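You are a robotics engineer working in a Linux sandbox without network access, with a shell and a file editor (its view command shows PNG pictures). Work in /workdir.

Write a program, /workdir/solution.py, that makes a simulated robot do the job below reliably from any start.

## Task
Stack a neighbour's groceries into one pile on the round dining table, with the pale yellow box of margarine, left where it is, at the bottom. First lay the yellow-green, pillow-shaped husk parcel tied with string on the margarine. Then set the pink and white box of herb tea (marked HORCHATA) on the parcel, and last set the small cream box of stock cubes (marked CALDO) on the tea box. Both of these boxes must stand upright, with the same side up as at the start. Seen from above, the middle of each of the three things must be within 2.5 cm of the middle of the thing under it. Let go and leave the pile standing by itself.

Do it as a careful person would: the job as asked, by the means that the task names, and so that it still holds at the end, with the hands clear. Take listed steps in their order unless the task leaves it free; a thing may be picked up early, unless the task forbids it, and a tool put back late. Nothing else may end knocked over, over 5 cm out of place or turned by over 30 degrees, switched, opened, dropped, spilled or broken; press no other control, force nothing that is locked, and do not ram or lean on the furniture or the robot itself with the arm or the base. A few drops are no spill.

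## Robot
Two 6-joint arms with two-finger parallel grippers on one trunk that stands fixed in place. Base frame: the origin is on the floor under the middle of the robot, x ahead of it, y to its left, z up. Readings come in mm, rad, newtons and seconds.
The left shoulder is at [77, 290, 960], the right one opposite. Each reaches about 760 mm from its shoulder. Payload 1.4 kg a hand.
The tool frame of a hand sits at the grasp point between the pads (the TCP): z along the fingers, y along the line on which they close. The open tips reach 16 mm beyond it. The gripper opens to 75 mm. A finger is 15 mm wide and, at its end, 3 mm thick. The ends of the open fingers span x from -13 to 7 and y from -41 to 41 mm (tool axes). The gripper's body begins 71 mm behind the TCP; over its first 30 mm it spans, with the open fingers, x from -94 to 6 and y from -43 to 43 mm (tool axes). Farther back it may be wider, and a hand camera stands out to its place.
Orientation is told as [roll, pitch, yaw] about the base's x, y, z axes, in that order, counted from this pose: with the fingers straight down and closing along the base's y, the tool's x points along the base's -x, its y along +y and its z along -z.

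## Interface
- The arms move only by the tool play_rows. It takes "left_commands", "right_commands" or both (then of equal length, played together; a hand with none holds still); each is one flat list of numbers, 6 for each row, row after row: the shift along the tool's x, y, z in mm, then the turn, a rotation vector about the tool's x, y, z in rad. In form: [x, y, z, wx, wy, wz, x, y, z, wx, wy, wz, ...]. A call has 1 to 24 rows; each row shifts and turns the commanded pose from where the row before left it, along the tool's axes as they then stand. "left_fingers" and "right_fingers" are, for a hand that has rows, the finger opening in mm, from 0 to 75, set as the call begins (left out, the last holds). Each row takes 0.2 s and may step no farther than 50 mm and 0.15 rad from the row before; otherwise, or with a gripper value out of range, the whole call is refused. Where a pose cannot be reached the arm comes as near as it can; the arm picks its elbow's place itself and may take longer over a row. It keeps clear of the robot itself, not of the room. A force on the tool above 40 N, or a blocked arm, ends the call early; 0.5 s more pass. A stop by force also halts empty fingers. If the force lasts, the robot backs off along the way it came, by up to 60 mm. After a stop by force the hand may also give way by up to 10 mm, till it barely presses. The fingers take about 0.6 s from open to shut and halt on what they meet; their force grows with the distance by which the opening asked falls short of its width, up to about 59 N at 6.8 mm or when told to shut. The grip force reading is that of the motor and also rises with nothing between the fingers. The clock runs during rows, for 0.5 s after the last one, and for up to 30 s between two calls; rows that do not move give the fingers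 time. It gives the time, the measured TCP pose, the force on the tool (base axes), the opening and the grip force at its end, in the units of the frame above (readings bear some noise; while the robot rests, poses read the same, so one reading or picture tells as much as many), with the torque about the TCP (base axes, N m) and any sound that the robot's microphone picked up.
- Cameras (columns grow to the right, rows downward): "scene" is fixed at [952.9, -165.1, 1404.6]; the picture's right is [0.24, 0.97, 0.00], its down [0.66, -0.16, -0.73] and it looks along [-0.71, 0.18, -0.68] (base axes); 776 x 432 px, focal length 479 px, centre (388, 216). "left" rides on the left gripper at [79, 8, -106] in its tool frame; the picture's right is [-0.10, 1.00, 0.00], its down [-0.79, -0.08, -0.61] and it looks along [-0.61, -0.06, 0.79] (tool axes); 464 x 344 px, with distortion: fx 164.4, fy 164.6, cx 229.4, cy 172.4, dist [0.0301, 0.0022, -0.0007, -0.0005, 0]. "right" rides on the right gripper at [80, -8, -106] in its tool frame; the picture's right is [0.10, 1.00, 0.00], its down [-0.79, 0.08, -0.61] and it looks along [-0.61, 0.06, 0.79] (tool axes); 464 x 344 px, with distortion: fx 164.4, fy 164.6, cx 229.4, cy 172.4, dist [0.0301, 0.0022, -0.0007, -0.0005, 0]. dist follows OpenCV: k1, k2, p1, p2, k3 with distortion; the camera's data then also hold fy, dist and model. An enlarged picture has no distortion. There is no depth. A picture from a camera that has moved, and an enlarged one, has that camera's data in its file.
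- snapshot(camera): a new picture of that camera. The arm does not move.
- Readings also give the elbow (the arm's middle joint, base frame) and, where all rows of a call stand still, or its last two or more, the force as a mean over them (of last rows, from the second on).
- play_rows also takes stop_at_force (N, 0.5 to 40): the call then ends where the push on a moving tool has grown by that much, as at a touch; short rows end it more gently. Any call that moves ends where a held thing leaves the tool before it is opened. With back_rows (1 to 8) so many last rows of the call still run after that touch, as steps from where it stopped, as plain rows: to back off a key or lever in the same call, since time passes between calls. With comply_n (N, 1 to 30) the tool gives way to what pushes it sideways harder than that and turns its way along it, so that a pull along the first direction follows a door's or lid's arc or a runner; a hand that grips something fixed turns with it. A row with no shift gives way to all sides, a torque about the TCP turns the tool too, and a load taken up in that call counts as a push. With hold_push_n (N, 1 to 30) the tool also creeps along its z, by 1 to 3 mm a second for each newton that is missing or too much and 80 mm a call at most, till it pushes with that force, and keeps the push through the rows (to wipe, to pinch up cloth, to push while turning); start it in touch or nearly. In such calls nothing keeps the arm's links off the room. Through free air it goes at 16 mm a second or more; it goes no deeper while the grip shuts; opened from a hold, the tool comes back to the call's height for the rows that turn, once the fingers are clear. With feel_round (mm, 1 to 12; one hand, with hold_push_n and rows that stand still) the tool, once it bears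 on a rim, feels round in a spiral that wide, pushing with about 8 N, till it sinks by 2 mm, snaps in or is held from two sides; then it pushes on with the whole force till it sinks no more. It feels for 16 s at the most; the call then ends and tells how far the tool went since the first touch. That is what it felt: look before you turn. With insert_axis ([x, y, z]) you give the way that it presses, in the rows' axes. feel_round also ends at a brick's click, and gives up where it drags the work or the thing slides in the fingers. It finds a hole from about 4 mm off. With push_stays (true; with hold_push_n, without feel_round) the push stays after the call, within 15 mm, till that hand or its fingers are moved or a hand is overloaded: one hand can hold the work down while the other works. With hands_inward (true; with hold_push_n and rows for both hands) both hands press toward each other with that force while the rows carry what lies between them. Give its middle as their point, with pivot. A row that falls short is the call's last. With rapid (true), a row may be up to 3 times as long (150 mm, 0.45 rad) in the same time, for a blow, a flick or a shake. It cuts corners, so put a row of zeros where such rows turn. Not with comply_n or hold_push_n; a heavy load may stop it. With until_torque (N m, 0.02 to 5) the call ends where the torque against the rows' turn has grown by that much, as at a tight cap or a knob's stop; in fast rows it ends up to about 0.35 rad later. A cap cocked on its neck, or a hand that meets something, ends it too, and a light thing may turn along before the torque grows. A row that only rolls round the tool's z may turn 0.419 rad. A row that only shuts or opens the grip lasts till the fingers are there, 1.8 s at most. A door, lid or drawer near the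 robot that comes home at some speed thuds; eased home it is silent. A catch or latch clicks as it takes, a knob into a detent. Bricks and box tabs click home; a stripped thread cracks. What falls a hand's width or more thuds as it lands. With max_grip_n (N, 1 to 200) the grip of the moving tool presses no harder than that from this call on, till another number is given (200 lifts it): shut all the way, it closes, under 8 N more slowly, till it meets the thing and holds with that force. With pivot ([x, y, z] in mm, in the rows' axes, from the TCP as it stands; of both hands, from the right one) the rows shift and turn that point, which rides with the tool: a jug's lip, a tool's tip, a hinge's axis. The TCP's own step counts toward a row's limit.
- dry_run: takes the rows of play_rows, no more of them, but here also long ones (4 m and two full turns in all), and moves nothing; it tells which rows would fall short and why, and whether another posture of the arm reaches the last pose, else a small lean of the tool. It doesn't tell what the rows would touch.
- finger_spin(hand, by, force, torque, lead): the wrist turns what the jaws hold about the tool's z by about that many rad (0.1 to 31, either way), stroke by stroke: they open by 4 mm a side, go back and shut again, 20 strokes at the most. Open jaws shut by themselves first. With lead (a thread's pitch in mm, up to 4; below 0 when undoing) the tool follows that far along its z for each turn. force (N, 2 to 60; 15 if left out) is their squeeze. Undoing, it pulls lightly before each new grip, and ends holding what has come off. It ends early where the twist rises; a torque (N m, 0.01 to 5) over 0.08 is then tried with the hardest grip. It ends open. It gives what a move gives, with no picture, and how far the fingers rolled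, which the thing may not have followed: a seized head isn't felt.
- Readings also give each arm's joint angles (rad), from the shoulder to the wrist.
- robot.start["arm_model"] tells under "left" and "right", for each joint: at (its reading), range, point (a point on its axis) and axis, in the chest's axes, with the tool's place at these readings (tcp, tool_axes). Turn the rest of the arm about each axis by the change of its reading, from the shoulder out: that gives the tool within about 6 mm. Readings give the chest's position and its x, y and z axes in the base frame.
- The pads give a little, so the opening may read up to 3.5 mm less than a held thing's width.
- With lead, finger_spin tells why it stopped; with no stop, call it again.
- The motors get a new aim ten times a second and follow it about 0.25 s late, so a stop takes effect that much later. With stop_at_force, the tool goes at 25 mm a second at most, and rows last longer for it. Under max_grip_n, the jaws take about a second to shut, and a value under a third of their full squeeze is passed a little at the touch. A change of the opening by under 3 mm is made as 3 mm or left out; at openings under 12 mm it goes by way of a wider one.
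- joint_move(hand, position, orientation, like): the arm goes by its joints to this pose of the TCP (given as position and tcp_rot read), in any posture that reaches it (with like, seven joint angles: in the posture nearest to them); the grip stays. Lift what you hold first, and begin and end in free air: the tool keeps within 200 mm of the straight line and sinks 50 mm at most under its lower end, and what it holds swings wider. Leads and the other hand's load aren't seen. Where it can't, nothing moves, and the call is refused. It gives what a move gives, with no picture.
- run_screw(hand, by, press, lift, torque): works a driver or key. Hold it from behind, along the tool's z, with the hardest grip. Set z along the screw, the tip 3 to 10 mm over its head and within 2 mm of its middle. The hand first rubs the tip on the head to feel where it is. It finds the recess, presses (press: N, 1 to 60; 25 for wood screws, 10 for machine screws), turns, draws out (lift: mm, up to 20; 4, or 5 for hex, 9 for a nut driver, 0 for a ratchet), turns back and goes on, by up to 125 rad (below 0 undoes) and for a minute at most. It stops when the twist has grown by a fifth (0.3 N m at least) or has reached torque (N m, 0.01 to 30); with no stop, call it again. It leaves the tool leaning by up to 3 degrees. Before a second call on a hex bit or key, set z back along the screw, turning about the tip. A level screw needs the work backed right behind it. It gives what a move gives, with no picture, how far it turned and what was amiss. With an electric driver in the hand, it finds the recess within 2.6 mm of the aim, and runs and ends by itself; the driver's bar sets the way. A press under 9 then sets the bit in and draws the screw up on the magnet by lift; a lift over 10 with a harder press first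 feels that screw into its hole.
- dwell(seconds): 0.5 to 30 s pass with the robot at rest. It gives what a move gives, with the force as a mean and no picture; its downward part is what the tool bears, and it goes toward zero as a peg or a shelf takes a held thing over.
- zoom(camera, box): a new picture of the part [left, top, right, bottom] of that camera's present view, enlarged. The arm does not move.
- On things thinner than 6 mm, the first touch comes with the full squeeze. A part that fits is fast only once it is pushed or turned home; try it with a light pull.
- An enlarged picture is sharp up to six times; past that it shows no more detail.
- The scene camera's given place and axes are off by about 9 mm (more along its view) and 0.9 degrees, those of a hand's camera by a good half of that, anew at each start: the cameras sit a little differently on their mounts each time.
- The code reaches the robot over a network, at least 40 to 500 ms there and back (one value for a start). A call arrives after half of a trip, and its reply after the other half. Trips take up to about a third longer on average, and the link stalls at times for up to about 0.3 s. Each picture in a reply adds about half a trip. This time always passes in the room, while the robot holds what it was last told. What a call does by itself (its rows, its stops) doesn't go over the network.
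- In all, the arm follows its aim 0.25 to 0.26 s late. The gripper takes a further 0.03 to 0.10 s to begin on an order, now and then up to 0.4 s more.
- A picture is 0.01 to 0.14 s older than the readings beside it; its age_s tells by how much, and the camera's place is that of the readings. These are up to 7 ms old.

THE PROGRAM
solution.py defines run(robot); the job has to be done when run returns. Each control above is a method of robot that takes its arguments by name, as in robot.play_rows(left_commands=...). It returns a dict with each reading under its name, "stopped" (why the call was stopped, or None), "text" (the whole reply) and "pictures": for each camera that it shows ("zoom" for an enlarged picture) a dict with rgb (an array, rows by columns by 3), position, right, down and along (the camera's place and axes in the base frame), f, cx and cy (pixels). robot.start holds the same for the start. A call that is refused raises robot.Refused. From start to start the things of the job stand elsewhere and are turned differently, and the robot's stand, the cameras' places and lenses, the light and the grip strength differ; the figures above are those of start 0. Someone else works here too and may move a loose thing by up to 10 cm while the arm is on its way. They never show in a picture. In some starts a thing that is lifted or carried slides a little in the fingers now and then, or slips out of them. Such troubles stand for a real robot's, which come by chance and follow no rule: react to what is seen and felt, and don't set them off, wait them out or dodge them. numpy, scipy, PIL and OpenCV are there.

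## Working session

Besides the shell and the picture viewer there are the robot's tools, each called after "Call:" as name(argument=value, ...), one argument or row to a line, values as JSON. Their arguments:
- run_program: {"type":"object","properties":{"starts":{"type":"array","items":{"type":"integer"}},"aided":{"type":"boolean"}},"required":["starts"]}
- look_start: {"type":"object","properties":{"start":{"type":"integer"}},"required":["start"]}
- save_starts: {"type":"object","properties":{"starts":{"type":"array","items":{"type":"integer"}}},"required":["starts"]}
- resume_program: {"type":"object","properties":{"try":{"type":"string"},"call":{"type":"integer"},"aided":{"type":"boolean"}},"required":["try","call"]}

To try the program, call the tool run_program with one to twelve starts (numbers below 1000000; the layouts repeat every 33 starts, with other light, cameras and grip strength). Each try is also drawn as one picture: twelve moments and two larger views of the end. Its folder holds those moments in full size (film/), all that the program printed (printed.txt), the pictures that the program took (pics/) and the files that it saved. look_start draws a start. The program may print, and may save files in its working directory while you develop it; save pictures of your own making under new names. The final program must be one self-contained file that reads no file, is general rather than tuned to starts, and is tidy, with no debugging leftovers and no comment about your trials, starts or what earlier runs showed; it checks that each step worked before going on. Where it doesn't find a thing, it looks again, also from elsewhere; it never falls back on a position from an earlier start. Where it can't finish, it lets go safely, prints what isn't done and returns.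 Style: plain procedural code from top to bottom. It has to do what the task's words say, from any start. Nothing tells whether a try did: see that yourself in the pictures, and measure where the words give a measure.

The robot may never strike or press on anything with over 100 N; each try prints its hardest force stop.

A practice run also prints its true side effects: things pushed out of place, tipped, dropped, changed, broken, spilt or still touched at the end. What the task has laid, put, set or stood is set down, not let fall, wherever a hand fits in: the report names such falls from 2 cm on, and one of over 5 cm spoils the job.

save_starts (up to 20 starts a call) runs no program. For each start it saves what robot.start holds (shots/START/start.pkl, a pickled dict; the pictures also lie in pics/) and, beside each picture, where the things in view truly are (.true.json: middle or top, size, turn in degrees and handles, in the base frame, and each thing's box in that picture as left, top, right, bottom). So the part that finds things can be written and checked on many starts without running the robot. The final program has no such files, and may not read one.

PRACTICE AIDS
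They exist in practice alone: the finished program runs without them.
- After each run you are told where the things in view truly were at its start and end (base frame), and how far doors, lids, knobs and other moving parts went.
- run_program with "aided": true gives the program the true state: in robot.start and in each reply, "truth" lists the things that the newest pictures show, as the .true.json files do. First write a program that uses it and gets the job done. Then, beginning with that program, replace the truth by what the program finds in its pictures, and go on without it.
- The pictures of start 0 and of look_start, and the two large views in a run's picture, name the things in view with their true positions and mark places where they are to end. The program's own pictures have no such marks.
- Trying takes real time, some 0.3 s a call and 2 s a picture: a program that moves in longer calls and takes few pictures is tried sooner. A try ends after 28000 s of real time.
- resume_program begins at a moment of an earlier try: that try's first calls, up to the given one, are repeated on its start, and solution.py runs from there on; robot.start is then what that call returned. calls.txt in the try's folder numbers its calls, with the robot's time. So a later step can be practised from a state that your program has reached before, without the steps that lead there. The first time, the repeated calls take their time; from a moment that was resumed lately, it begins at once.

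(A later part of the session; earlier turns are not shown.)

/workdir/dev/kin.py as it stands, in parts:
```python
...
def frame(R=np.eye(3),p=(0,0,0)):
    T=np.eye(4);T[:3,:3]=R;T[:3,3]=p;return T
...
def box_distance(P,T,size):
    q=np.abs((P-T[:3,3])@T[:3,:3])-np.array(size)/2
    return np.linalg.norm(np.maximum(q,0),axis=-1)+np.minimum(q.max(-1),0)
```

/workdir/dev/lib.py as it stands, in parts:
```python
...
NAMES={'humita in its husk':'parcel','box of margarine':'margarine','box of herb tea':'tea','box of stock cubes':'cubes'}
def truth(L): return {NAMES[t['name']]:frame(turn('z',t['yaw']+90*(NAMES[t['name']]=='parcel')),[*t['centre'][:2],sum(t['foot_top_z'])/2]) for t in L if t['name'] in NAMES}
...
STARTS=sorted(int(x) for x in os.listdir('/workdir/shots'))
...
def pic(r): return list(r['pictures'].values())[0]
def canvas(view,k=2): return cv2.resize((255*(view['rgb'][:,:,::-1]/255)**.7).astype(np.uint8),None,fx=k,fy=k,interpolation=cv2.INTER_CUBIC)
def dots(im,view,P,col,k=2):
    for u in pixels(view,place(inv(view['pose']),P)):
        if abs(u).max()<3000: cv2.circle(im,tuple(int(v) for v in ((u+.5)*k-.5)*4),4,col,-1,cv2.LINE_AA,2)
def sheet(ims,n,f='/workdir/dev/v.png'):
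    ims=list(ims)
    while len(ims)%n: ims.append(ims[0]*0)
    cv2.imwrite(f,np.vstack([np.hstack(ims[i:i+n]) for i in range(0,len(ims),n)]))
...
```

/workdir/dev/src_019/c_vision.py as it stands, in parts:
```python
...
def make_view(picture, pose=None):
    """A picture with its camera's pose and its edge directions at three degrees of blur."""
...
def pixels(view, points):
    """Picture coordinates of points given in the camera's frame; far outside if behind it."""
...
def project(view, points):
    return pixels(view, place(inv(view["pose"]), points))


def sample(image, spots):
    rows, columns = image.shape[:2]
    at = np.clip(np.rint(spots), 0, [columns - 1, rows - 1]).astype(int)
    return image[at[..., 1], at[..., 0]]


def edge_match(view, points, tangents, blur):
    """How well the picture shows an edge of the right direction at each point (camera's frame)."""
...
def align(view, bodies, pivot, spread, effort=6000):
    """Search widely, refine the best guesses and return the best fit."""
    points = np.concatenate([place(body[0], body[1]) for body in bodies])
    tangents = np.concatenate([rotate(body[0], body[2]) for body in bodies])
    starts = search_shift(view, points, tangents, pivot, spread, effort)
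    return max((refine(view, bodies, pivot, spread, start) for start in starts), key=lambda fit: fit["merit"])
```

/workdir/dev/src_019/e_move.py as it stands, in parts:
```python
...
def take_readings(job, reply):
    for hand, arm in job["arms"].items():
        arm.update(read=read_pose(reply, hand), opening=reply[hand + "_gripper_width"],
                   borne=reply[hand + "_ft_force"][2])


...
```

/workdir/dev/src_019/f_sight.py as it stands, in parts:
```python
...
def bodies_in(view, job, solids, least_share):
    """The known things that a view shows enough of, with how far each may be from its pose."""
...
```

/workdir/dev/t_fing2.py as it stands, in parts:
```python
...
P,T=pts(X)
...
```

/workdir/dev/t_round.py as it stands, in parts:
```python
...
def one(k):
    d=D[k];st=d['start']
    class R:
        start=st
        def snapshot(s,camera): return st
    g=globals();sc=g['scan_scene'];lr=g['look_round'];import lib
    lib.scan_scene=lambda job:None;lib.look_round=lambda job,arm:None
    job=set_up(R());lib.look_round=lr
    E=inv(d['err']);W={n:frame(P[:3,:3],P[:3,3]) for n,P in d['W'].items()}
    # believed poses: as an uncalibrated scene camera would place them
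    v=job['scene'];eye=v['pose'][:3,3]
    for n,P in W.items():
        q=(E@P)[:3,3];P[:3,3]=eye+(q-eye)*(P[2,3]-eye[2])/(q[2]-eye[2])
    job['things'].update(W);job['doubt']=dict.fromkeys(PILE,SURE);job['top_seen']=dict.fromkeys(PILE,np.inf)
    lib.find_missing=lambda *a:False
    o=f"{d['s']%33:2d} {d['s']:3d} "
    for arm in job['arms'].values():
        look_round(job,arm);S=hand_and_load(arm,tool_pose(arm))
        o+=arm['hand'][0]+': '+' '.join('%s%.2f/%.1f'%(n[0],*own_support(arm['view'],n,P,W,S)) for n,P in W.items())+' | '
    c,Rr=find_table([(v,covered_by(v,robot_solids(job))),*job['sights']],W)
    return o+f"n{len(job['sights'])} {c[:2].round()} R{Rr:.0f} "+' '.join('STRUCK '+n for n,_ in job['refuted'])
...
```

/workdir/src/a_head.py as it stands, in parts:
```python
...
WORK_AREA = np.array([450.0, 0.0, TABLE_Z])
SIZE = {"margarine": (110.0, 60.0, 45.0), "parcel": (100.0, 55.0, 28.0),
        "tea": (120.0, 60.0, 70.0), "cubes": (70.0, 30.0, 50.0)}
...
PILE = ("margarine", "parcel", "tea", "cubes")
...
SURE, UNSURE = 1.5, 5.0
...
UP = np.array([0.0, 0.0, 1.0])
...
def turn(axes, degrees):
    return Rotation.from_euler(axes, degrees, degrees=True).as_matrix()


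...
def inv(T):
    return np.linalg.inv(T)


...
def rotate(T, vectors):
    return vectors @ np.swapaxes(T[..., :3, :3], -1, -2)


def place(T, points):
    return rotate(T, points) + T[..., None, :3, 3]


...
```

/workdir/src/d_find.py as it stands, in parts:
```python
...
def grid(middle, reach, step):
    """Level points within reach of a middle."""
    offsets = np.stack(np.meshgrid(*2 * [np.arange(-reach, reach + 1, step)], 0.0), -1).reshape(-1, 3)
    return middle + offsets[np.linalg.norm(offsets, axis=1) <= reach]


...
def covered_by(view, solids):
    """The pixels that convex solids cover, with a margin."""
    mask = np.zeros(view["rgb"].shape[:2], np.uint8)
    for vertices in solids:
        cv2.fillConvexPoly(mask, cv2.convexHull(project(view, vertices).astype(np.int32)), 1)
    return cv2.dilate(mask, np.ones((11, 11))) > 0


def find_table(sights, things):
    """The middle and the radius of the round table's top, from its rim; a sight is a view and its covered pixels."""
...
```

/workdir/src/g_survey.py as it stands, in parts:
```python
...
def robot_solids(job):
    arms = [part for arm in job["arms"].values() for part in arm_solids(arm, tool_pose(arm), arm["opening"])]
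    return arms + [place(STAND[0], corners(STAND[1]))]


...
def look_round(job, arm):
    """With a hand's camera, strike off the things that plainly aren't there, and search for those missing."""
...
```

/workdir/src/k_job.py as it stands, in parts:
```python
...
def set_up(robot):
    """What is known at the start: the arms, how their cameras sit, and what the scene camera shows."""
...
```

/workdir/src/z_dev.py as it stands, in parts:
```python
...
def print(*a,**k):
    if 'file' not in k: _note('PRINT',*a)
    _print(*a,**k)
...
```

```bash
cd /workdir; grep -vE "search|rows" runs/020_start126/dev.txt | cut -c1-210 | sed -n '1,110p' | grep -v truth
```

```text
[2] SCENE p[ 251.4 -360.7  774. ]-1~1.5 m[ 294.  -278.4  782.5]12~1.5 t[302.  65. 795.]90~1.5/inf c[ 310.1 -171.9  785. ]89~1.5/inf 1.0s
[3] FIX l 14 chg [22.9 32.1 -1.7] [ 1.5 -0.1 -0.4] shift [22.9 32.1 -1.7] [ 1.5 -0.1 -0.4] p0.96 m0.94 t0.86 c0.86 2.3s
[5] FIX r 14 chg [16.5 25.6  2.4] [-0.   1.7  4.3] shift [16.5 25.6  2.4] [-0.   1.7  4.3] p0.94 m0.96 t0.91 c0.74 2.2s
[6] route n29 room 121..121..163 margin 14 top 1000 endlift 0 0.5s
[7] follow l d [-40.9 464.4  33.3] err [-4.3 -1.8 -1.8] [-0.   0.6  0. ] z998.2 F [1.3, -2.2, 0.9] w75.0 m42
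[7] route n14 room 147..147..161 margin 42 top 1000 endlift 0 0.3s
[8] follow r d [ -65.2 -176.1   31.5] err [ 0.4  1.  -2.7] [0.6 1.  0.5] z997.3 F [0.4, 1.1, -1.4] w75.0 m53
[9] SCENE p[ 251.3 -360.7  774. ]-0~1.5 m[ 293.9 -278.6  782.5]12~1.5 t[301.9  64.8 795. ]90~1.5/inf c[ 310.  -172.1  785. ]90~1.5/inf 0.6s
[10] table (array([ 654.3, -277.6,  760. ]), np.float64(563.0))
[10] spots [ 506. -441.] [ 911. -156.] 12.2s
[10] === PICK cubes right to [ 506. -441.  785.] cost0.2 tilt25 w30 [-4.3  0.   1.6] 58.0 yaw0 LEAN0
[10] route n20 room 159..73..73 margin 53 top 997 endlift 0 0.3s
[12] follow r d [  72.5  273.8 -101.3] err [ 4.2 -3.2  1.2] [-1.  -0.9 -1.2] z897.2 F [-0.3, -1.0, 1.0] w75.0 m107
[13] FIX r 14 chg [ 4.5 -1.2 -3.8] [-1.4 -2.2 -0.7] shift [21.  24.5 -1.4] [-1.5 -0.4  3.5] m0.99 t0.83 c0.86 2.0s
[14] route n2 room 65..42..42 margin 103 top 893 endlift 0 0.0s
[15] follow r d [ -9.3  -7.2 -28.2] err [0.8 0.9 1.9] [-0.2 -0.3  0.3] z867.1 F [0.3, 1.5, 1.6] w58.0 m104
[16] follow r d [ -0.7  11.8 -29.1] err [ 0.5 -1.6  1. ] [ 0.1 -0.1  0.2] z839.0 F [0.1, -0.9, 1.6] w58.0 m94
[17] FIX r 4 chg [0.2 0.3 0.6] [ 0.3 -0.2 -0. ] shift [21.3 24.7 -0.8] [-1.3 -0.6  3.5] m0.97 t0.62 c0.87 0.4s
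[18] follow r d [-0.6  4.4 -6.3] err [-0.1  2.2  0.3] [ 0.3 -0.2  0.2] z833.7 F [-0.4, -0.4, 1.8] w58.0 m92
[19] follow r d [  0.2   6.5 -18.9] err [-0.1  0.3 -1.7] [ 0.2  0.4 -0.3] z813.1 F [-1.1, -1.7, 0.9] w58.0 m87
[20] follow r d [  0.1   8.6 -17.5] err [0.3 0.3 1.5] [ 0.3 -0.2  0. ] z797.1 F [-0.2, -0.3, 3.0] w58.0 m82
[21] follow r d [-0.2  2.7 -7.8] err [-0.8 -1.  -0.1] [-0.2 -0.1  0. ] z789.2 F [0.5, -1.5, 1.8] w58.0 m81
[22] FIX r 2 chg [ 0.8 -0.8 -0.2] [-0.1  0.1  0.1] shift [22.  23.9 -1. ] [-1.4 -0.5  3.6] m0.99 c0.86 0.4s
[23] follow r d [ 0.3  4.  -2.3] err [ 0.6  0.2 -0.9] [-0.3 -0.   0. ] z785.7 F [-0.9, -0.9, 0.3] w58.0 m81
[26] follow r d [ 0.  0. 30.] err [-6.3 -1.  -5.3] [-0.4  1.  -0.1] z809.2 F [0.8, 0.0, -3.1] w29.3 m85
[27] follow r d [6.3 1.  5.3] err [-1.3 -1.1  0.3] [-0.3  0.6  0.3] z814.8 F [0.3, 0.7, -3.8] w29.3 m88
[28] LOAD cubes chg [-2.1  0.3  1.1  0.  -0.3  0.2] 0.90 at [ 307.7 -171.2  815.3] foot790.1 tilt0.9
[28] picked cubes right to [ 506. -441.  785.] cost0.2 tilt25 w30 [-4.3  0.   1.6] 58.0 yaw0 LEAN0
[28] === SET cubes [ 506. -441.  785.]
[28] landing cost 0.0 yaw 0
[28] route n15 room 35..35..55 margin 88 top 863 endlift 0 0.3s
[30] follow r d [ 192.1 -263.6    4.7] err [ 5.   9.3 10.2] [ 1.2 -1.3  1.2] z829.8 F [-3.8, 3.4, 1.0] w29.3 m126
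[31] follow r d [ -5.   -9.3 -10.2] err [0.6 0.3 0.7] [ 0.  -0.1 -0.3] z820.3 F [-2.9, 2.8, 0.1] w29.3 m127
[32] LOAD cubes chg [-0.3  0.2  1.2 -0.   1.   0.1] 0.81 at [ 507.8 -440.2  819.5] foot794.0 tilt0.7
[32] FIX r 4 chg [0. 0. 0.] [ 0. -0. -0.] shift [22.  23.9 -1. ] [-1.4 -0.5  3.6]  0.0s
[33] LOAD cubes chg [-0.2  0.   0.5 -0.1  0.3  0. ] 0.82 at [ 508.2 -440.2  819.1] foot793.3 tilt1.1
[33] FIX r 4 chg [0. 0. 0.] [ 0. -0. -0.] shift [22.  23.9 -1. ] [-1.4 -0.5  3.6]  0.0s
[34] follow r d [ -1.9  -0.5 -16.2] err [ 1.5 -1.   0.2] [-0.2  0.1 -0.4] z804.1 F [-2.4, 1.7, 1.0] w29.3 m135
[35] LOAD cubes chg [-0.   0.   0.2 -0.   0.1 -0. ] 0.86 at [ 507.8 -441.9  803. ] foot777.9 tilt0.2
[35] FIX r 2 chg [0. 0. 0.] [-0.  0. -0.] shift [22.  23.9 -1. ] [-1.4 -0.5  3.6]  0.0s
[36] LOAD cubes chg [-0.  0.  0.  0. -0. -0.] 0.87 at [ 507.8 -441.9  803.1] foot778.0 tilt0.6
[36] FIX r 2 chg [0. 0. 0.] [-0. -0. -0.] shift [22.  23.9 -1. ] [-1.4 -0.5  3.6]  0.0s
[37] follow r d [-1.6  1.2 -8.1] err [ 1.2 -0.8  3. ] [-0.1 -0.2 -0.2] z799.1 F [1.0, 1.0, 3.0] w29.3 m137
[38] follow r d [-1.2  0.8 -8. ] err [-0.8  0.3 -0.6] [-0.1 -0.   0.2] z790.5 F [-0.3, 1.3, 1.2] w29.3 m141
[39] LOAD cubes chg [ 0.1  0.  -0.  -0.   0.  -0. ] 0.86 at [ 505.3 -440.4  789.1] foot764.0 tilt0.0
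[39] FIX r 2 chg [0. 0. 0.] [-0.  0. -0.] shift [22.  23.9 -1. ] [-1.4 -0.5  3.6]  0.0s
[40] LOAD cubes chg [ 0.  0. -0. -0.  0. -0.] 0.86 at [ 505.2 -440.4  789.1] foot764.0 tilt0.0
[40] FIX r 2 chg [0. 0. 0.] [-0. -0. -0.] shift [22.  23.9 -1. ] [-1.4 -0.5  3.6]  0.0s
[41] follow r d [ 0.   0.  -4.1] err [ 1.1 -0.7  1.3] [-0.2 -0.1  0.1] z787.4 F [-1.2, 2.3, 2.6] w29.3 m141
[42] follow r d [ 0.  0. -3.] err [0.4 0.  1.4] [-0.  -0.2  0.1] z785.8 F [-1.7, 0.8, 2.6] w29.3 m142
[43] follow r d [ 0.  0. -3.] err [ 0.4 -0.4  2.6] [-0.1 -0.2 -0. ] z785.4 F [-1.7, 1.9, 4.3] w29.3 m142
[45] follow r d [-42.7   0.4  84.8] err [ -1.9  -1.5 -13.4] [-0.   1.4 -0.7] z856.0 F [2.6, -0.2, -1.2] w55.3 m155
[46] FIX r 4 chg [-0.6  0.2 -0.9] [ 0.1  0.1 -0. ] shift [21.5 24.1 -1.8] [-1.3 -0.4  3.6] c0.73 0.1s
[46] things p[ 251.3 -360.7  774. ]-0~1.5 m[ 293.7 -278.3  782.5]12~1.5 t[301.9  64.6 795. ]90~1.5/inf c[ 508.  -441.8  785. ]0~2.5/inf
[46] route n10 room 35..35..161 margin 45 top 1000 endlift 0 0.1s
[47] follow r d [-219.6  -33.2  145. ] err [ 0.8 -0.8  3.2] [-0.1 -0.6  0.7] z1003.2 F [2.3, -2.4, 1.4] w55.3 m45
[48] SCENE p[ 251.3 -360.7  774. ]-0~1.5 m[ 293.9 -278.5  782.5]12~1.5 t[301.8  64.7 795. ]90~1.5/inf c[ 498.8 -436.4  785. ]1~1.5/inf 0.7s
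[49] spots [371. -81.] [311. -81.] [ 311. -141.] [ 251. -126.] [ 896. -156.] [ 956. -126.] 0.1s
[49] === PICK parcel right to margarine cost20.7 tilt0 w55 [-2.  0.  8.] 64.0 yaw12 LEAN0
[49] route n9 room 164..77..77 margin 44 top 1003 endlift 0 0.1s
[50] follow r d [  11.7  116.8 -106.2] err [-0.3 -0.6  3.7] [ 0.1 -0.2 -1.5] z900.7 F [-1.1, -1.3, 1.0] w55.3 m77
[51] FIX r 14 chg [-6.2  4.4  4.2] [2.1 1.8 0.5] shift [15.3 28.5  2.4] [0.9 1.3 4. ] p0.89 m0.84 t0.87 2.4s
[52] route n3 room 85..40..40 margin 77 top 905 endlift 15 0.0s
[53] follow r d [ 12.8  -3.9 -43.7] err [-1.4 -1.5 -1. ] [ 0.3 -0.4  0.1] z859.9 F [-0.5, -0.9, 1.6] w69.2 m103
[54] follow r d [ -1.2   1.5 -43.9] err [-0.8  0.3  0.5] [0.1 0.1 0. ] z816.5 F [-0.3, -0.3, 2.0] w69.2 m97
[55] FIX r 4 chg [ 1.4  0.1 -0.3] [0.2 0.2 0. ] shift [16.7 28.6  2. ] [1.1 1.4 4.1] p0.89 m0.80 0.3s
[56] follow r d [-1.2 -0.  -5.2] err [0.7 0.3 0.2] [0.3 0.2 0.1] z811.2 F [-0.8, -1.0, 1.3] w69.2 m87
[57] follow r d [ -1.6  -0.3 -10.4] err [1.7 0.1 0. ] [-0.7 -0.2 -0. ] z800.8 F [-0.5, -0.8, 1.1] w69.2 m65
[58] follow r d [-2.4 -0.1 -8.7] err [-0.2 -0.9 -0.4] [-0.3  0.5  0.1] z791.7 F [-0.7, 1.2, 2.0] w69.2 m49
[59] follow r d [-0.4  0.9 -6.6] err [ 0.8 -0.7  0.4] [-0.4 -0.2  0.4] z785.5 F [0.3, 0.2, 1.9] w69.2 m34
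[60] FIX r 2 chg [ 0.3 -0.6 -0.3] [-0.2 -0.   0. ] shift [17.  28.1  1.7] [0.9 1.4 4.1] p0.82 m0.79 0.3s
[61] follow r d [-1.3  0.4 -3. ] err [-1.6  0.7 -1. ] [0.2 0.1 0. ] z781.2 F [0.0, 0.5, 2.3] w69.2 m26
[64] follow r d [ 0.  0. 30.] err [-3.8  1.9 -4.3] [0.4 0.9 0.1] z806.9 F [-0.2, 1.5, -2.5] w54.0 m80
[65] LOAD parcel chg [-3.1  0.2  1.1 -0.1  2.  -0.1] 0.75 at [ 250. -359.  798.] foot781.2 tilt2.8
[65] picked parcel right to margarine cost22.3 tilt-5 w55 [-1.5  0.   8.2] 69.0 yaw12 LEAN0
[65] === SET parcel margarine
[65] landing cost 0.0 yaw 12
[65] route n18 room 12..12..55 margin 72 top 908 endlift 0 0.4s
[66] follow r d [28.6 -9.2 45. ] err [-0.2  0.7  0.1] [0.3 0.1 0.1] z851.9 F [-0.3, -0.5, -4.0] w54.0 m103
[67] follow r d [ -2.9 177.1  20.5] err [2.3 0.2 3.5] [ 0.4 -0.9 -0.3] z875.9 F [-0.5, -0.2, -1.0] w54.0 m96
[68] LOAD parcel chg [ 2.9  0.1  0.2 -0.  -1.  -0. ] 0.73 at [ 275.7 -189.6  867.4] foot851.5 tilt2.0
[68] FIX r 14 chg [  3.1 -10.    1.9] [-2.1  0.8  0.3] shift [20.2 18.   3.5] [-1.2  2.3  4.4] m0.75 t0.90 c0.76 2.5s
[68] landing cost 0.0 yaw 11
[68] route n7 room 54..35..35 margin 96 top 878 endlift 0 0.2s
```

View /workdir/runs/020_start126/film.png

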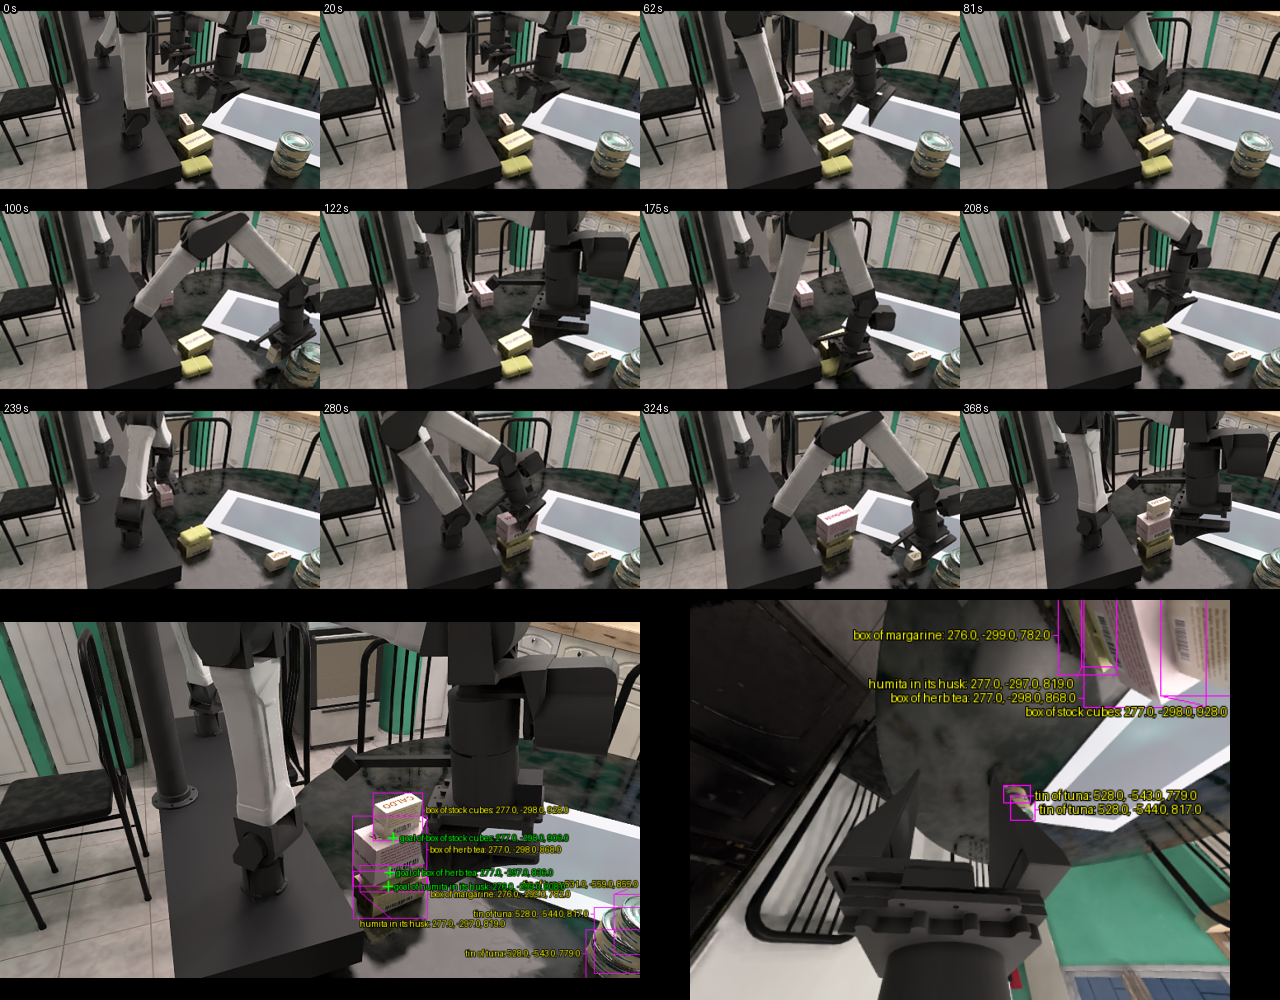

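```bash
cd /workdir; cd dev; export OMP_NUM_THREADS=1; python - <<'E'
from lib import *
for s in STARTS:
    T=[]
    for cam in('scene','left','right'): T+=json.load(open(f'/workdir/shots/{s}/pics/000_{cam}.true.json'))['things']
    names={}
    for t in T: names.setdefault(t['name'],t)
    W=truth(T);o=f'{s:2d} '
    for n,t in names.items():
        if n not in NAMES:
            c=np.array(t['centre'][:2]);o+=f"{n[:9]} {c} d{min(np.linalg.norm(c-P[:2,3]) for P in W.values()):.0f} sh{min(np.linalg.norm(c-[77,y]) for y in(290,-290)):.0f} | "
    print(o)
R=pickle.load(open('/workdir/runs/020_start126/log.pkl','rb'))
v=make_view(pic(R[10][2]));print(R[10][:2])
im=canvas(v,1);b=(np.clip(v['brightness'],0,1)*255).astype(np.uint8);b=np.dstack([b,b,b]);b[v['brightness']>.55]=(0,0,255)
e=np.linalg.norm(v['fields'][0],axis=2);e=np.dstack([(e*255).astype(np.uint8)]*3)
sheet([im,b,e,np.asarray(pic(R[10][2])['rgb'])[:,:,::-1]],2)
E
```

```text
 0 
 1 
 2 
 3 
 4 
 5 
 6 
 8 
 9 
10 
11 
12 
13 
14 
15 
16 
17 tin of tu [ 707. -275.] d253 sh630 | 
18 hardboard [715. 251.] d340 sh639 | 
19 
20 
21 
22 hardboard [715. 251.] d319 sh639 | 
23 hardboard [679. 287.] d356 sh602 | 
24 
25 
26 hardboard [715. 251.] d381 sh639 | 
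27 tin of tu [ 507. -475.] d287 sh468 | 
28 
29 hardboard [679. 287.] d324 sh602 | 
30 hardboard [679. 287.] d337 sh602 | 
31 
32 
('snapshot', {'camera': 'scene'})
```

View /workdir/dev/v.png

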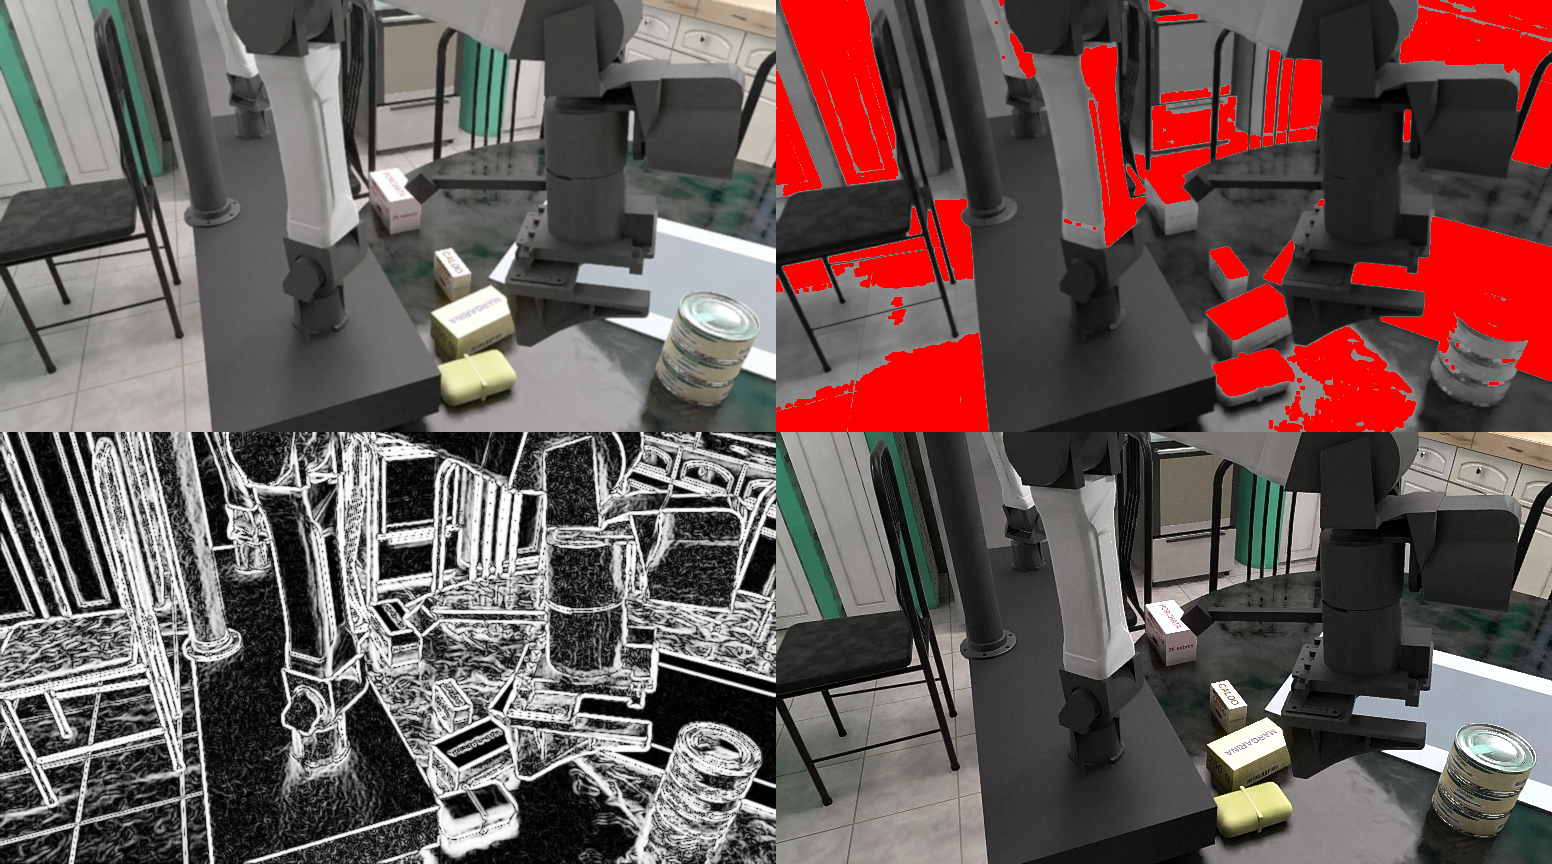

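```bash
cd /workdir/dev; export OMP_NUM_THREADS=1; cat > mk_sights.py <<'E'
# cache: per start, scene view + located hand views in the believed frame
from lib import *
import multiprocessing as mp, lib
D=pickle.load(open('views.pkl','rb'))
def extra(s,run):
    R=pickle.load(open(f'/workdir/runs/{run:03d}_start{s}/log.pkl','rb'));st=R[0][2]
    k=next(i for i,r in enumerate(R) if r[0]=='snapshot' and r[1]['camera']=='scene' and i>6)
    return dict(s=s,start=st,W=truth(st['truth']),err=None,late=pic(R[k][2]),reply=[r[2] for r in R[:k] if r[0]=='play_rows'][-1])
def one(d):
    st=d['start']
    class R:
        start=st
        def snapshot(s,camera): return st
    lr=lib.look_round;lib.scan_scene=lambda job:None;lib.look_round=lambda job,arm:None
    job=set_up(R());lib.look_round=lr;lib.find_missing=lambda *a:False
    v=job['scene'];eye=v['pose'][:3,3];W={n:P.copy() for n,P in d['W'].items()}
    job['things'].update(W);job['doubt']=dict.fromkeys(PILE,SURE);job['top_seen']=dict.fromkeys(PILE,np.inf)
    if d['err'] is None:
        B=bodies_in(v,job,robot_solids(job),.3);E=align(v,list(B.values()),v['pose'],[9,9,14,.8,.8,.8],12000)['common']
    else: E=inv(d['err'])
    for n,P in W.items():
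        q=(E@P)[:3,3];P[:3,3]=eye+(q-eye)*(P[2,3]-eye[2])/(q[2]-eye[2])
    for arm in job['arms'].values(): look_round(job,arm)
    S=[(st['pictures']['scene'],v['pose'],covered_by(v,robot_solids(job)))]
    if 'late' in d:
        take_readings(job,d['reply']);S=[(d['late'],v['pose'],covered_by(v,robot_solids(job)))]
    for h,a in job['arms'].items():
        for vv,c in job['sights']:
            if vv is a['view']: S.append((st['pictures'][h],vv['pose'],c))
    sights=[(make_view(p,T),c) for p,T,c in S]
    return dict(s=d['s'],S=S,W=job['things'],table=find_table(sights,job['things']))
if __name__=='__main__':
    L=[extra(s,20) for s in (126,159,97,98,99,100,101,102,103)]+D
    pickle.dump(mp.Pool(2).map(one,L,1),open('sights.pkl','wb'))
E
time python mk_sights.py; ls -la sights.pkl
```

```text
-rw-r--r-- 1 agent agent 190679520 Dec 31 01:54 sights.pkl
real	9m19.644s
user	17m4.108s
sys	1m3.364s
```

```bash
cd /workdir/dev; export OMP_NUM_THREADS=1; cat > t_tins.py <<'E'
from lib import *
import multiprocessing as mp
SIZE['tins']=(84.,84.,114.)
def find_tins(view,covered,spots):
    radius,height=SIZE['tins'][0]/2,SIZE['tins'][2]
    rim=turn('z',np.arange(-180,180,15.)[:,None]);near=rim[8:17]
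    sides=np.array([[4,y*radius,z] for y in(-1,1) for z in np.linspace(10,height-10,8)])
    points=np.concatenate([radius*rim[:,:,0]+height*UP,sides]+[radius*near[:,:,0]+z*UP for z in np.arange(3)*height/3])
    tangents=np.concatenate([rim[:,:,1],UP+0*sides]+3*[near[:,:,1]])
    eye=view['pose'][:3,3];off=eye-spots
    poses=frame(turn('z',np.degrees(np.arctan2(off[:,1:2],off[:,:1]))),spots)
    seen=(inv(view['pose'])@poses).astype(np.float32);P=place(seen,points.astype(np.float32))
    m=edge_match(view,P,rotate(seen,tangents.astype(np.float32)),1)*~sample(covered,pixels(view,P))
    m=m.mean(1)
    return m,poses,points
DD=pickle.load(open('sights.pkl','rb'))
def one(k):
    d=DD[k];mid,R=d['table'];spots=grid(mid,R-60,5);spots=spots[np.linalg.norm(spots-WORK_AREA,axis=1)<600]
    for n,P in d['W'].items(): spots=spots[box_distance(spots,P,SIZE[n])>45]
    o=f"{d['s']%33:2d} {d['s']:3d} ";ims=[];t=time.time()
    for p,T,c in d['S']:
        v=make_view(p,T);m,poses,pts=find_tins(v,c,spots);i=m.argmax();far=np.linalg.norm(spots-spots[i],axis=1)>70
        o+=f"{m[i]:.2f} {spots[i,:2].round()} ({m[far].max():.2f}) | ".ljust(30)
        if not ims:
            im=canvas(v,1);dots(im,v,place(poses[i],pts),(0,0,255),1);u=np.clip(project(v,spots[i:i+1]+57*UP)[0].astype(int),[80,80],[776-80,432-80])
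            im=im[u[1]-80:u[1]+80,u[0]-80:u[0]+80].copy();cv2.putText(im,f"{d['s']} {m[i]:.2f}",(2,14),0,.5,(0,255,255),1);ims.append(im)
    return o+'%.0fs'%(time.time()-t),ims[0]
if __name__=='__main__':
    ims=[]
    for o,im in mp.Pool(2).imap(one,sorted(range(len(DD)),key=lambda k:DD[k]['s']%33)): print(o,flush=True);ims.append(im)
    sheet(ims,11)
E
time python t_tins.py
```

```text
 0  99 0.38 [821.   6.] (0.22) |     0.21 [311. 176.] (0.20) |     0.29 [366.  -9.] (0.23) |     1s
 0   0 0.29 [369. 474.] (0.21) |     0.34 [329. 209.] (0.19) |     0.30 [374. -16.] (0.20) |     2s
 0  33 0.36 [818.  19.] (0.36) |     0.26 [293. 179.] (0.22) |     0.32 [353. -11.] (0.27) |     1s
 0  66 0.28 [374.  41.] (0.22) |     0.25 [369. 251.] (0.24) |     0.35 [379.   6.] (0.20) |     1s
 1 100 0.46 [742. -21.] (0.43) |     0.35 [227. 214.] (0.23) |     0.24 [ 327. -126.] (0.23) |   1s
 1  34 0.22 [310. 239.] (0.17) |     0.23 [305. 184.] (0.21) |     0.27 [ 300. -126.] (0.19) |   1s
 1  67 0.47 [746. -11.] (0.21) |     0.37 [226. 234.] (0.25) |     0.24 [346. -86.] (0.23) |     1s
 2 101 0.26 [443. 196.] (0.22) |     0.26 [483. 506.] (0.22) |     0.21 [473. -64.] (0.18) |     1s
 2  35 0.23 [549. 574.] (0.22) |     0.25 [514. 489.] (0.21) |     0.21 [884. 404.] (0.21) |     1s
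 2  68 0.49 [786.   9.] (0.32) |     0.25 [436. 529.] (0.22) |     1s
 3 102 0.50 [785.  58.] (0.22) |     0.20 [450. 578.] (0.20) |     0.26 [ 430. -102.] (0.16) |   1s
 3   3 0.50 [806.  67.] (0.32) |     0.24 [506. 597.] (0.18) |     0.28 [471. -53.] (0.21) |     1s
 3  36 0.22 [413. 577.] (0.21) |     0.22 [518. 557.] (0.19) |     0.26 [448. -98.] (0.19) |     1s
 3  69 0.24 [328. 530.] (0.17) |     0.19 [513. 105.] (0.16) |     0.27 [ 428. -100.] (0.23) |   1s
 4 103 0.26 [607.  87.] (0.21) |     0.32 [292. 312.] (0.19) |     0.23 [417. -68.] (0.17) |     1s
 4  37 0.43 [813.  76.] (0.31) |     0.28 [353. 316.] (0.24) |     0.24 [423. -54.] (0.17) |     1s
 4  70 0.53 [797.  67.] (0.30) |     0.24 [342. 297.] (0.20) |     0.19 [422. -43.] (0.18) |     1s
 5  38 0.67 [750. -45.] (0.25) |     0.24 [410. 420.] (0.21) |     0.24 [ 405. -170.] (0.18) |   1s
 5  71 0.52 [775. -42.] (0.32) |     0.25 [460. 458.] (0.21) |     0.25 [ 430. -167.] (0.17) |   1s
 6  39 0.50 [792.  49.] (0.24) |     0.27 [482. 559.] (0.20) |     0.23 [ 462. -116.] (0.22) |   1s
 6  72 0.54 [779.  55.] (0.27) |     0.23 [334. 325.] (0.20) |     0.24 [ 459. -105.] (0.24) |   1s
 8  41 0.24 [359. 451.] (0.23) |     0.21 [309. 161.] (0.20) |     0.26 [ 409. -189.] (0.18) |   1s
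 8  74 0.20 [359. 205.] (0.20) |     0.27 [319. 165.] (0.20) |     0.29 [ 414. -170.] (0.20) |   1s
 9  42 0.21 [389. 590.] (0.19) |     0.30 [394. -35.] (0.24) |     0.17 [554.  55.] (0.12) |     1s
 9  75 0.47 [805.  79.] (0.39) |     0.28 [405.   4.] (0.22) |     0.19 [630. 124.] (0.15) |     1s
10  43 0.19 [ 546. -187.] (0.19) |   0.22 [431. -72.] (0.20) |     0.27 [366. -92.] (0.16) |     1s
10  76 0.55 [748.  63.] (0.34) |     0.32 [333. 338.] (0.30) |     0.27 [ 403. -102.] (0.17) |   1s
11  44 0.51 [774.   7.] (0.26) |     0.20 [279.  57.] (0.19) |     0.22 [309.  27.] (0.21) |     1s
11  77 0.64 [759.  28.] (0.29) |     0.21 [314. 233.] (0.21) |     0.24 [354. -97.] (0.20) |     1s
12  12 0.31 [807.  -3.] (0.20) |     0.19 [ 427. -103.] (0.19) |   0.23 [497. -68.] (0.21) |     1s
12  45 0.25 [349. 481.] (0.22) |     0.22 [489. 516.] (0.22) |     0.19 [354. -64.] (0.17) |     1s
12  78 0.56 [797.   2.] (0.25) |     0.25 [467. 477.] (0.25) |     0.22 [352. -68.] (0.17) |     1s
13  46 0.60 [798. -11.] (0.30) |     0.31 [353. 304.] (0.24) |     0.22 [ 463. -131.] (0.16) |   1s
14  14 0.47 [769. -18.] (0.28) |     0.24 [249. 287.] (0.24) |     0.19 [ 429. -178.] (0.15) |   1s
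14  47 0.51 [772. -13.] (0.27) |     0.21 [312. 237.] (0.20) |     0.26 [ 427. -128.] (0.22) |   1s
15  15 0.54 [734. -22.] (0.32) |     0.37 [314. 218.] (0.29) |     0.33 [ 349. -137.] (0.13) |   1s
15  48 0.41 [727. -11.] (0.28) |     0.27 [307. 199.] (0.25) |     0.29 [ 367. -116.] (0.18) |   1s
16  49 0.45 [742.  -0.] (0.25) |     0.24 [482. 500.] (0.22) |     0.17 [ 407. -135.] (0.15) |   1s
17  17 0.19 [ 450. -227.] (0.17) |   0.23 [ 700. -272.] (0.19) |   0.24 [ 345. -112.] (0.23) |   1s
17  50 0.56 [ 714. -297.] (0.23) |   0.31 [ 699. -282.] (0.20) |   0.28 [ 349. -132.] (0.23) |   1s
17  83 0.23 [575.  99.] (0.22) |     0.18 [345. -46.] (0.16) |     0.28 [ 440. -191.] (0.20) |   1s
17 116 0.64 [ 708. -268.] (0.27) |   0.31 [ 703. -258.] (0.20) |   0.33 [ 368. -103.] (0.23) |   1s
18  18 0.52 [769.  34.] (0.29) |     0.24 [474. 564.] (0.24) |     0.25 [834. 459.] (0.25) |     1s
18  51 0.18 [350. 469.] (0.15) |     0.27 [505. 544.] (0.25) |     0.25 [ 425. -141.] (0.19) |   1s
19  19 0.21 [325. 294.] (0.19) |     0.24 [245. 309.] (0.20) |     0.26 [410. -56.] (0.21) |     1s
19  52 0.18 [349. 282.] (0.14) |     0.28 [289. 282.] (0.23) |     0.22 [759. 447.] (0.21) |     1s
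20  53 0.50 [779.  32.] (0.28) |     0.20 [439. 502.] (0.19) |     0.30 [ 454. -133.] (0.23) |   1s
21  54 0.47 [834.  -4.] (0.31) |     0.18 [559. 571.] (0.18) |     0.22 [454. -69.] (0.18) |     1s
22  22 0.54 [784.  46.] (0.24) |     0.24 [304. 356.] (0.24) |     0.23 [ 404. -104.] (0.19) |   1s
22  55 0.55 [780.  34.] (0.24) |     0.33 [345. 309.] (0.24) |     0.27 [455. 379.] (0.20) |     1s
23  23 0.47 [713.  33.] (0.29) |     0.30 [308. 298.] (0.22) |     0.18 [ 353. -107.] (0.15) |   1s
24  24 0.51 [755.  33.] (0.34) |     0.24 [ 475. -107.] (0.22) |   0.28 [ 400. -127.] (0.19) |   1s
24  57 0.29 [773.  39.] (0.23) |     0.31 [ 523. -116.] (0.23) |   0.21 [ 413. -111.] (0.17) |   1s
25  25 0.39 [838.  11.] (0.28) |     0.24 [488. 506.] (0.18) |     0.16 [428. -49.] (0.13) |     1s
25  58 0.47 [837.  33.] (0.27) |     0.24 [622. 493.] (0.21) |     0.19 [392. -27.] (0.16) |     1s
25  91 0.49 [834.  42.] (0.29) |     0.24 [484. 552.] (0.17) |     0.22 [384. -23.] (0.15) |     1s
26  26 0.39 [765.  36.] (0.25) |     0.27 [240. 306.] (0.24) |     0.19 [360. -94.] (0.19) |     1s
26  59 0.50 [780.  49.] (0.30) |     0.28 [390. 279.] (0.24) |     0.19 [ 450. -121.] (0.18) |   1s
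26  92 0.32 [757.  42.] (0.19) |     0.29 [322. 312.] (0.25) |     0.25 [312. -28.] (0.21) |     1s
27 126 0.58 [ 522. -455.] (0.26) |   0.52 [ 527. -455.] (0.32) |   0.20 [392. 150.] (0.19) |     1s
27 159 0.20 [ 374. -261.] (0.19) |   0.49 [ 514. -486.] (0.29) |   0.25 [374.  59.] (0.19) |     1s
27  27 0.18 [335. -80.] (0.16) |     0.44 [ 510. -490.] (0.32) |   0.30 [ 210. -240.] (0.18) |   1s
27  93 0.43 [ 479. -492.] (0.23) |   0.40 [ 479. -487.] (0.29) |   0.32 [ 319. -392.] (0.23) |   1s
28  61 0.52 [764. 100.] (0.35) |     0.30 [324. 340.] (0.20) |     0.19 [434. -65.] (0.12) |     1s
28  94 0.22 [344. 581.] (0.18) |     0.31 [329. 351.] (0.18) |     0.25 [454. -49.] (0.12) |     1s
29  29 0.21 [431. 236.] (0.20) |     0.25 [296. 306.] (0.23) |     0.24 [361. -74.] (0.16) |     1s
29  62 0.26 [551.  43.] (0.21) |     0.26 [311. 368.] (0.24) |     0.21 [386. -72.] (0.16) |     1s
29  95 0.46 [717.  61.] (0.25) |     0.32 [312. 381.] (0.23) |     0.22 [392. -39.] (0.20) |     2s
30  96 0.53 [724.  48.] (0.32) |     0.22 [464. -72.] (0.21) |     0.22 [634.  83.] (0.20) |     1s
31  97 0.27 [769.  97.] (0.24) |     0.25 [394.  37.] (0.20) |     0.18 [684. 132.] (0.16) |     1s
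31  64 0.31 [422.  84.] (0.23) |     0.30 [372.  24.] (0.20) |     0.20 [662. 114.] (0.16) |     1s
32  98 0.28 [291. 462.] (0.21) |     0.22 [321. 292.] (0.21) |     0.29 [ 416. -138.] (0.16) |   1s
32  65 0.31 [738.  75.] (0.22) |     0.26 [338. 340.] (0.19) |     0.28 [ 428. -115.] (0.16) |   1s
real	0m44.148s
user	1m17.912s
sys	0m7.109s
```

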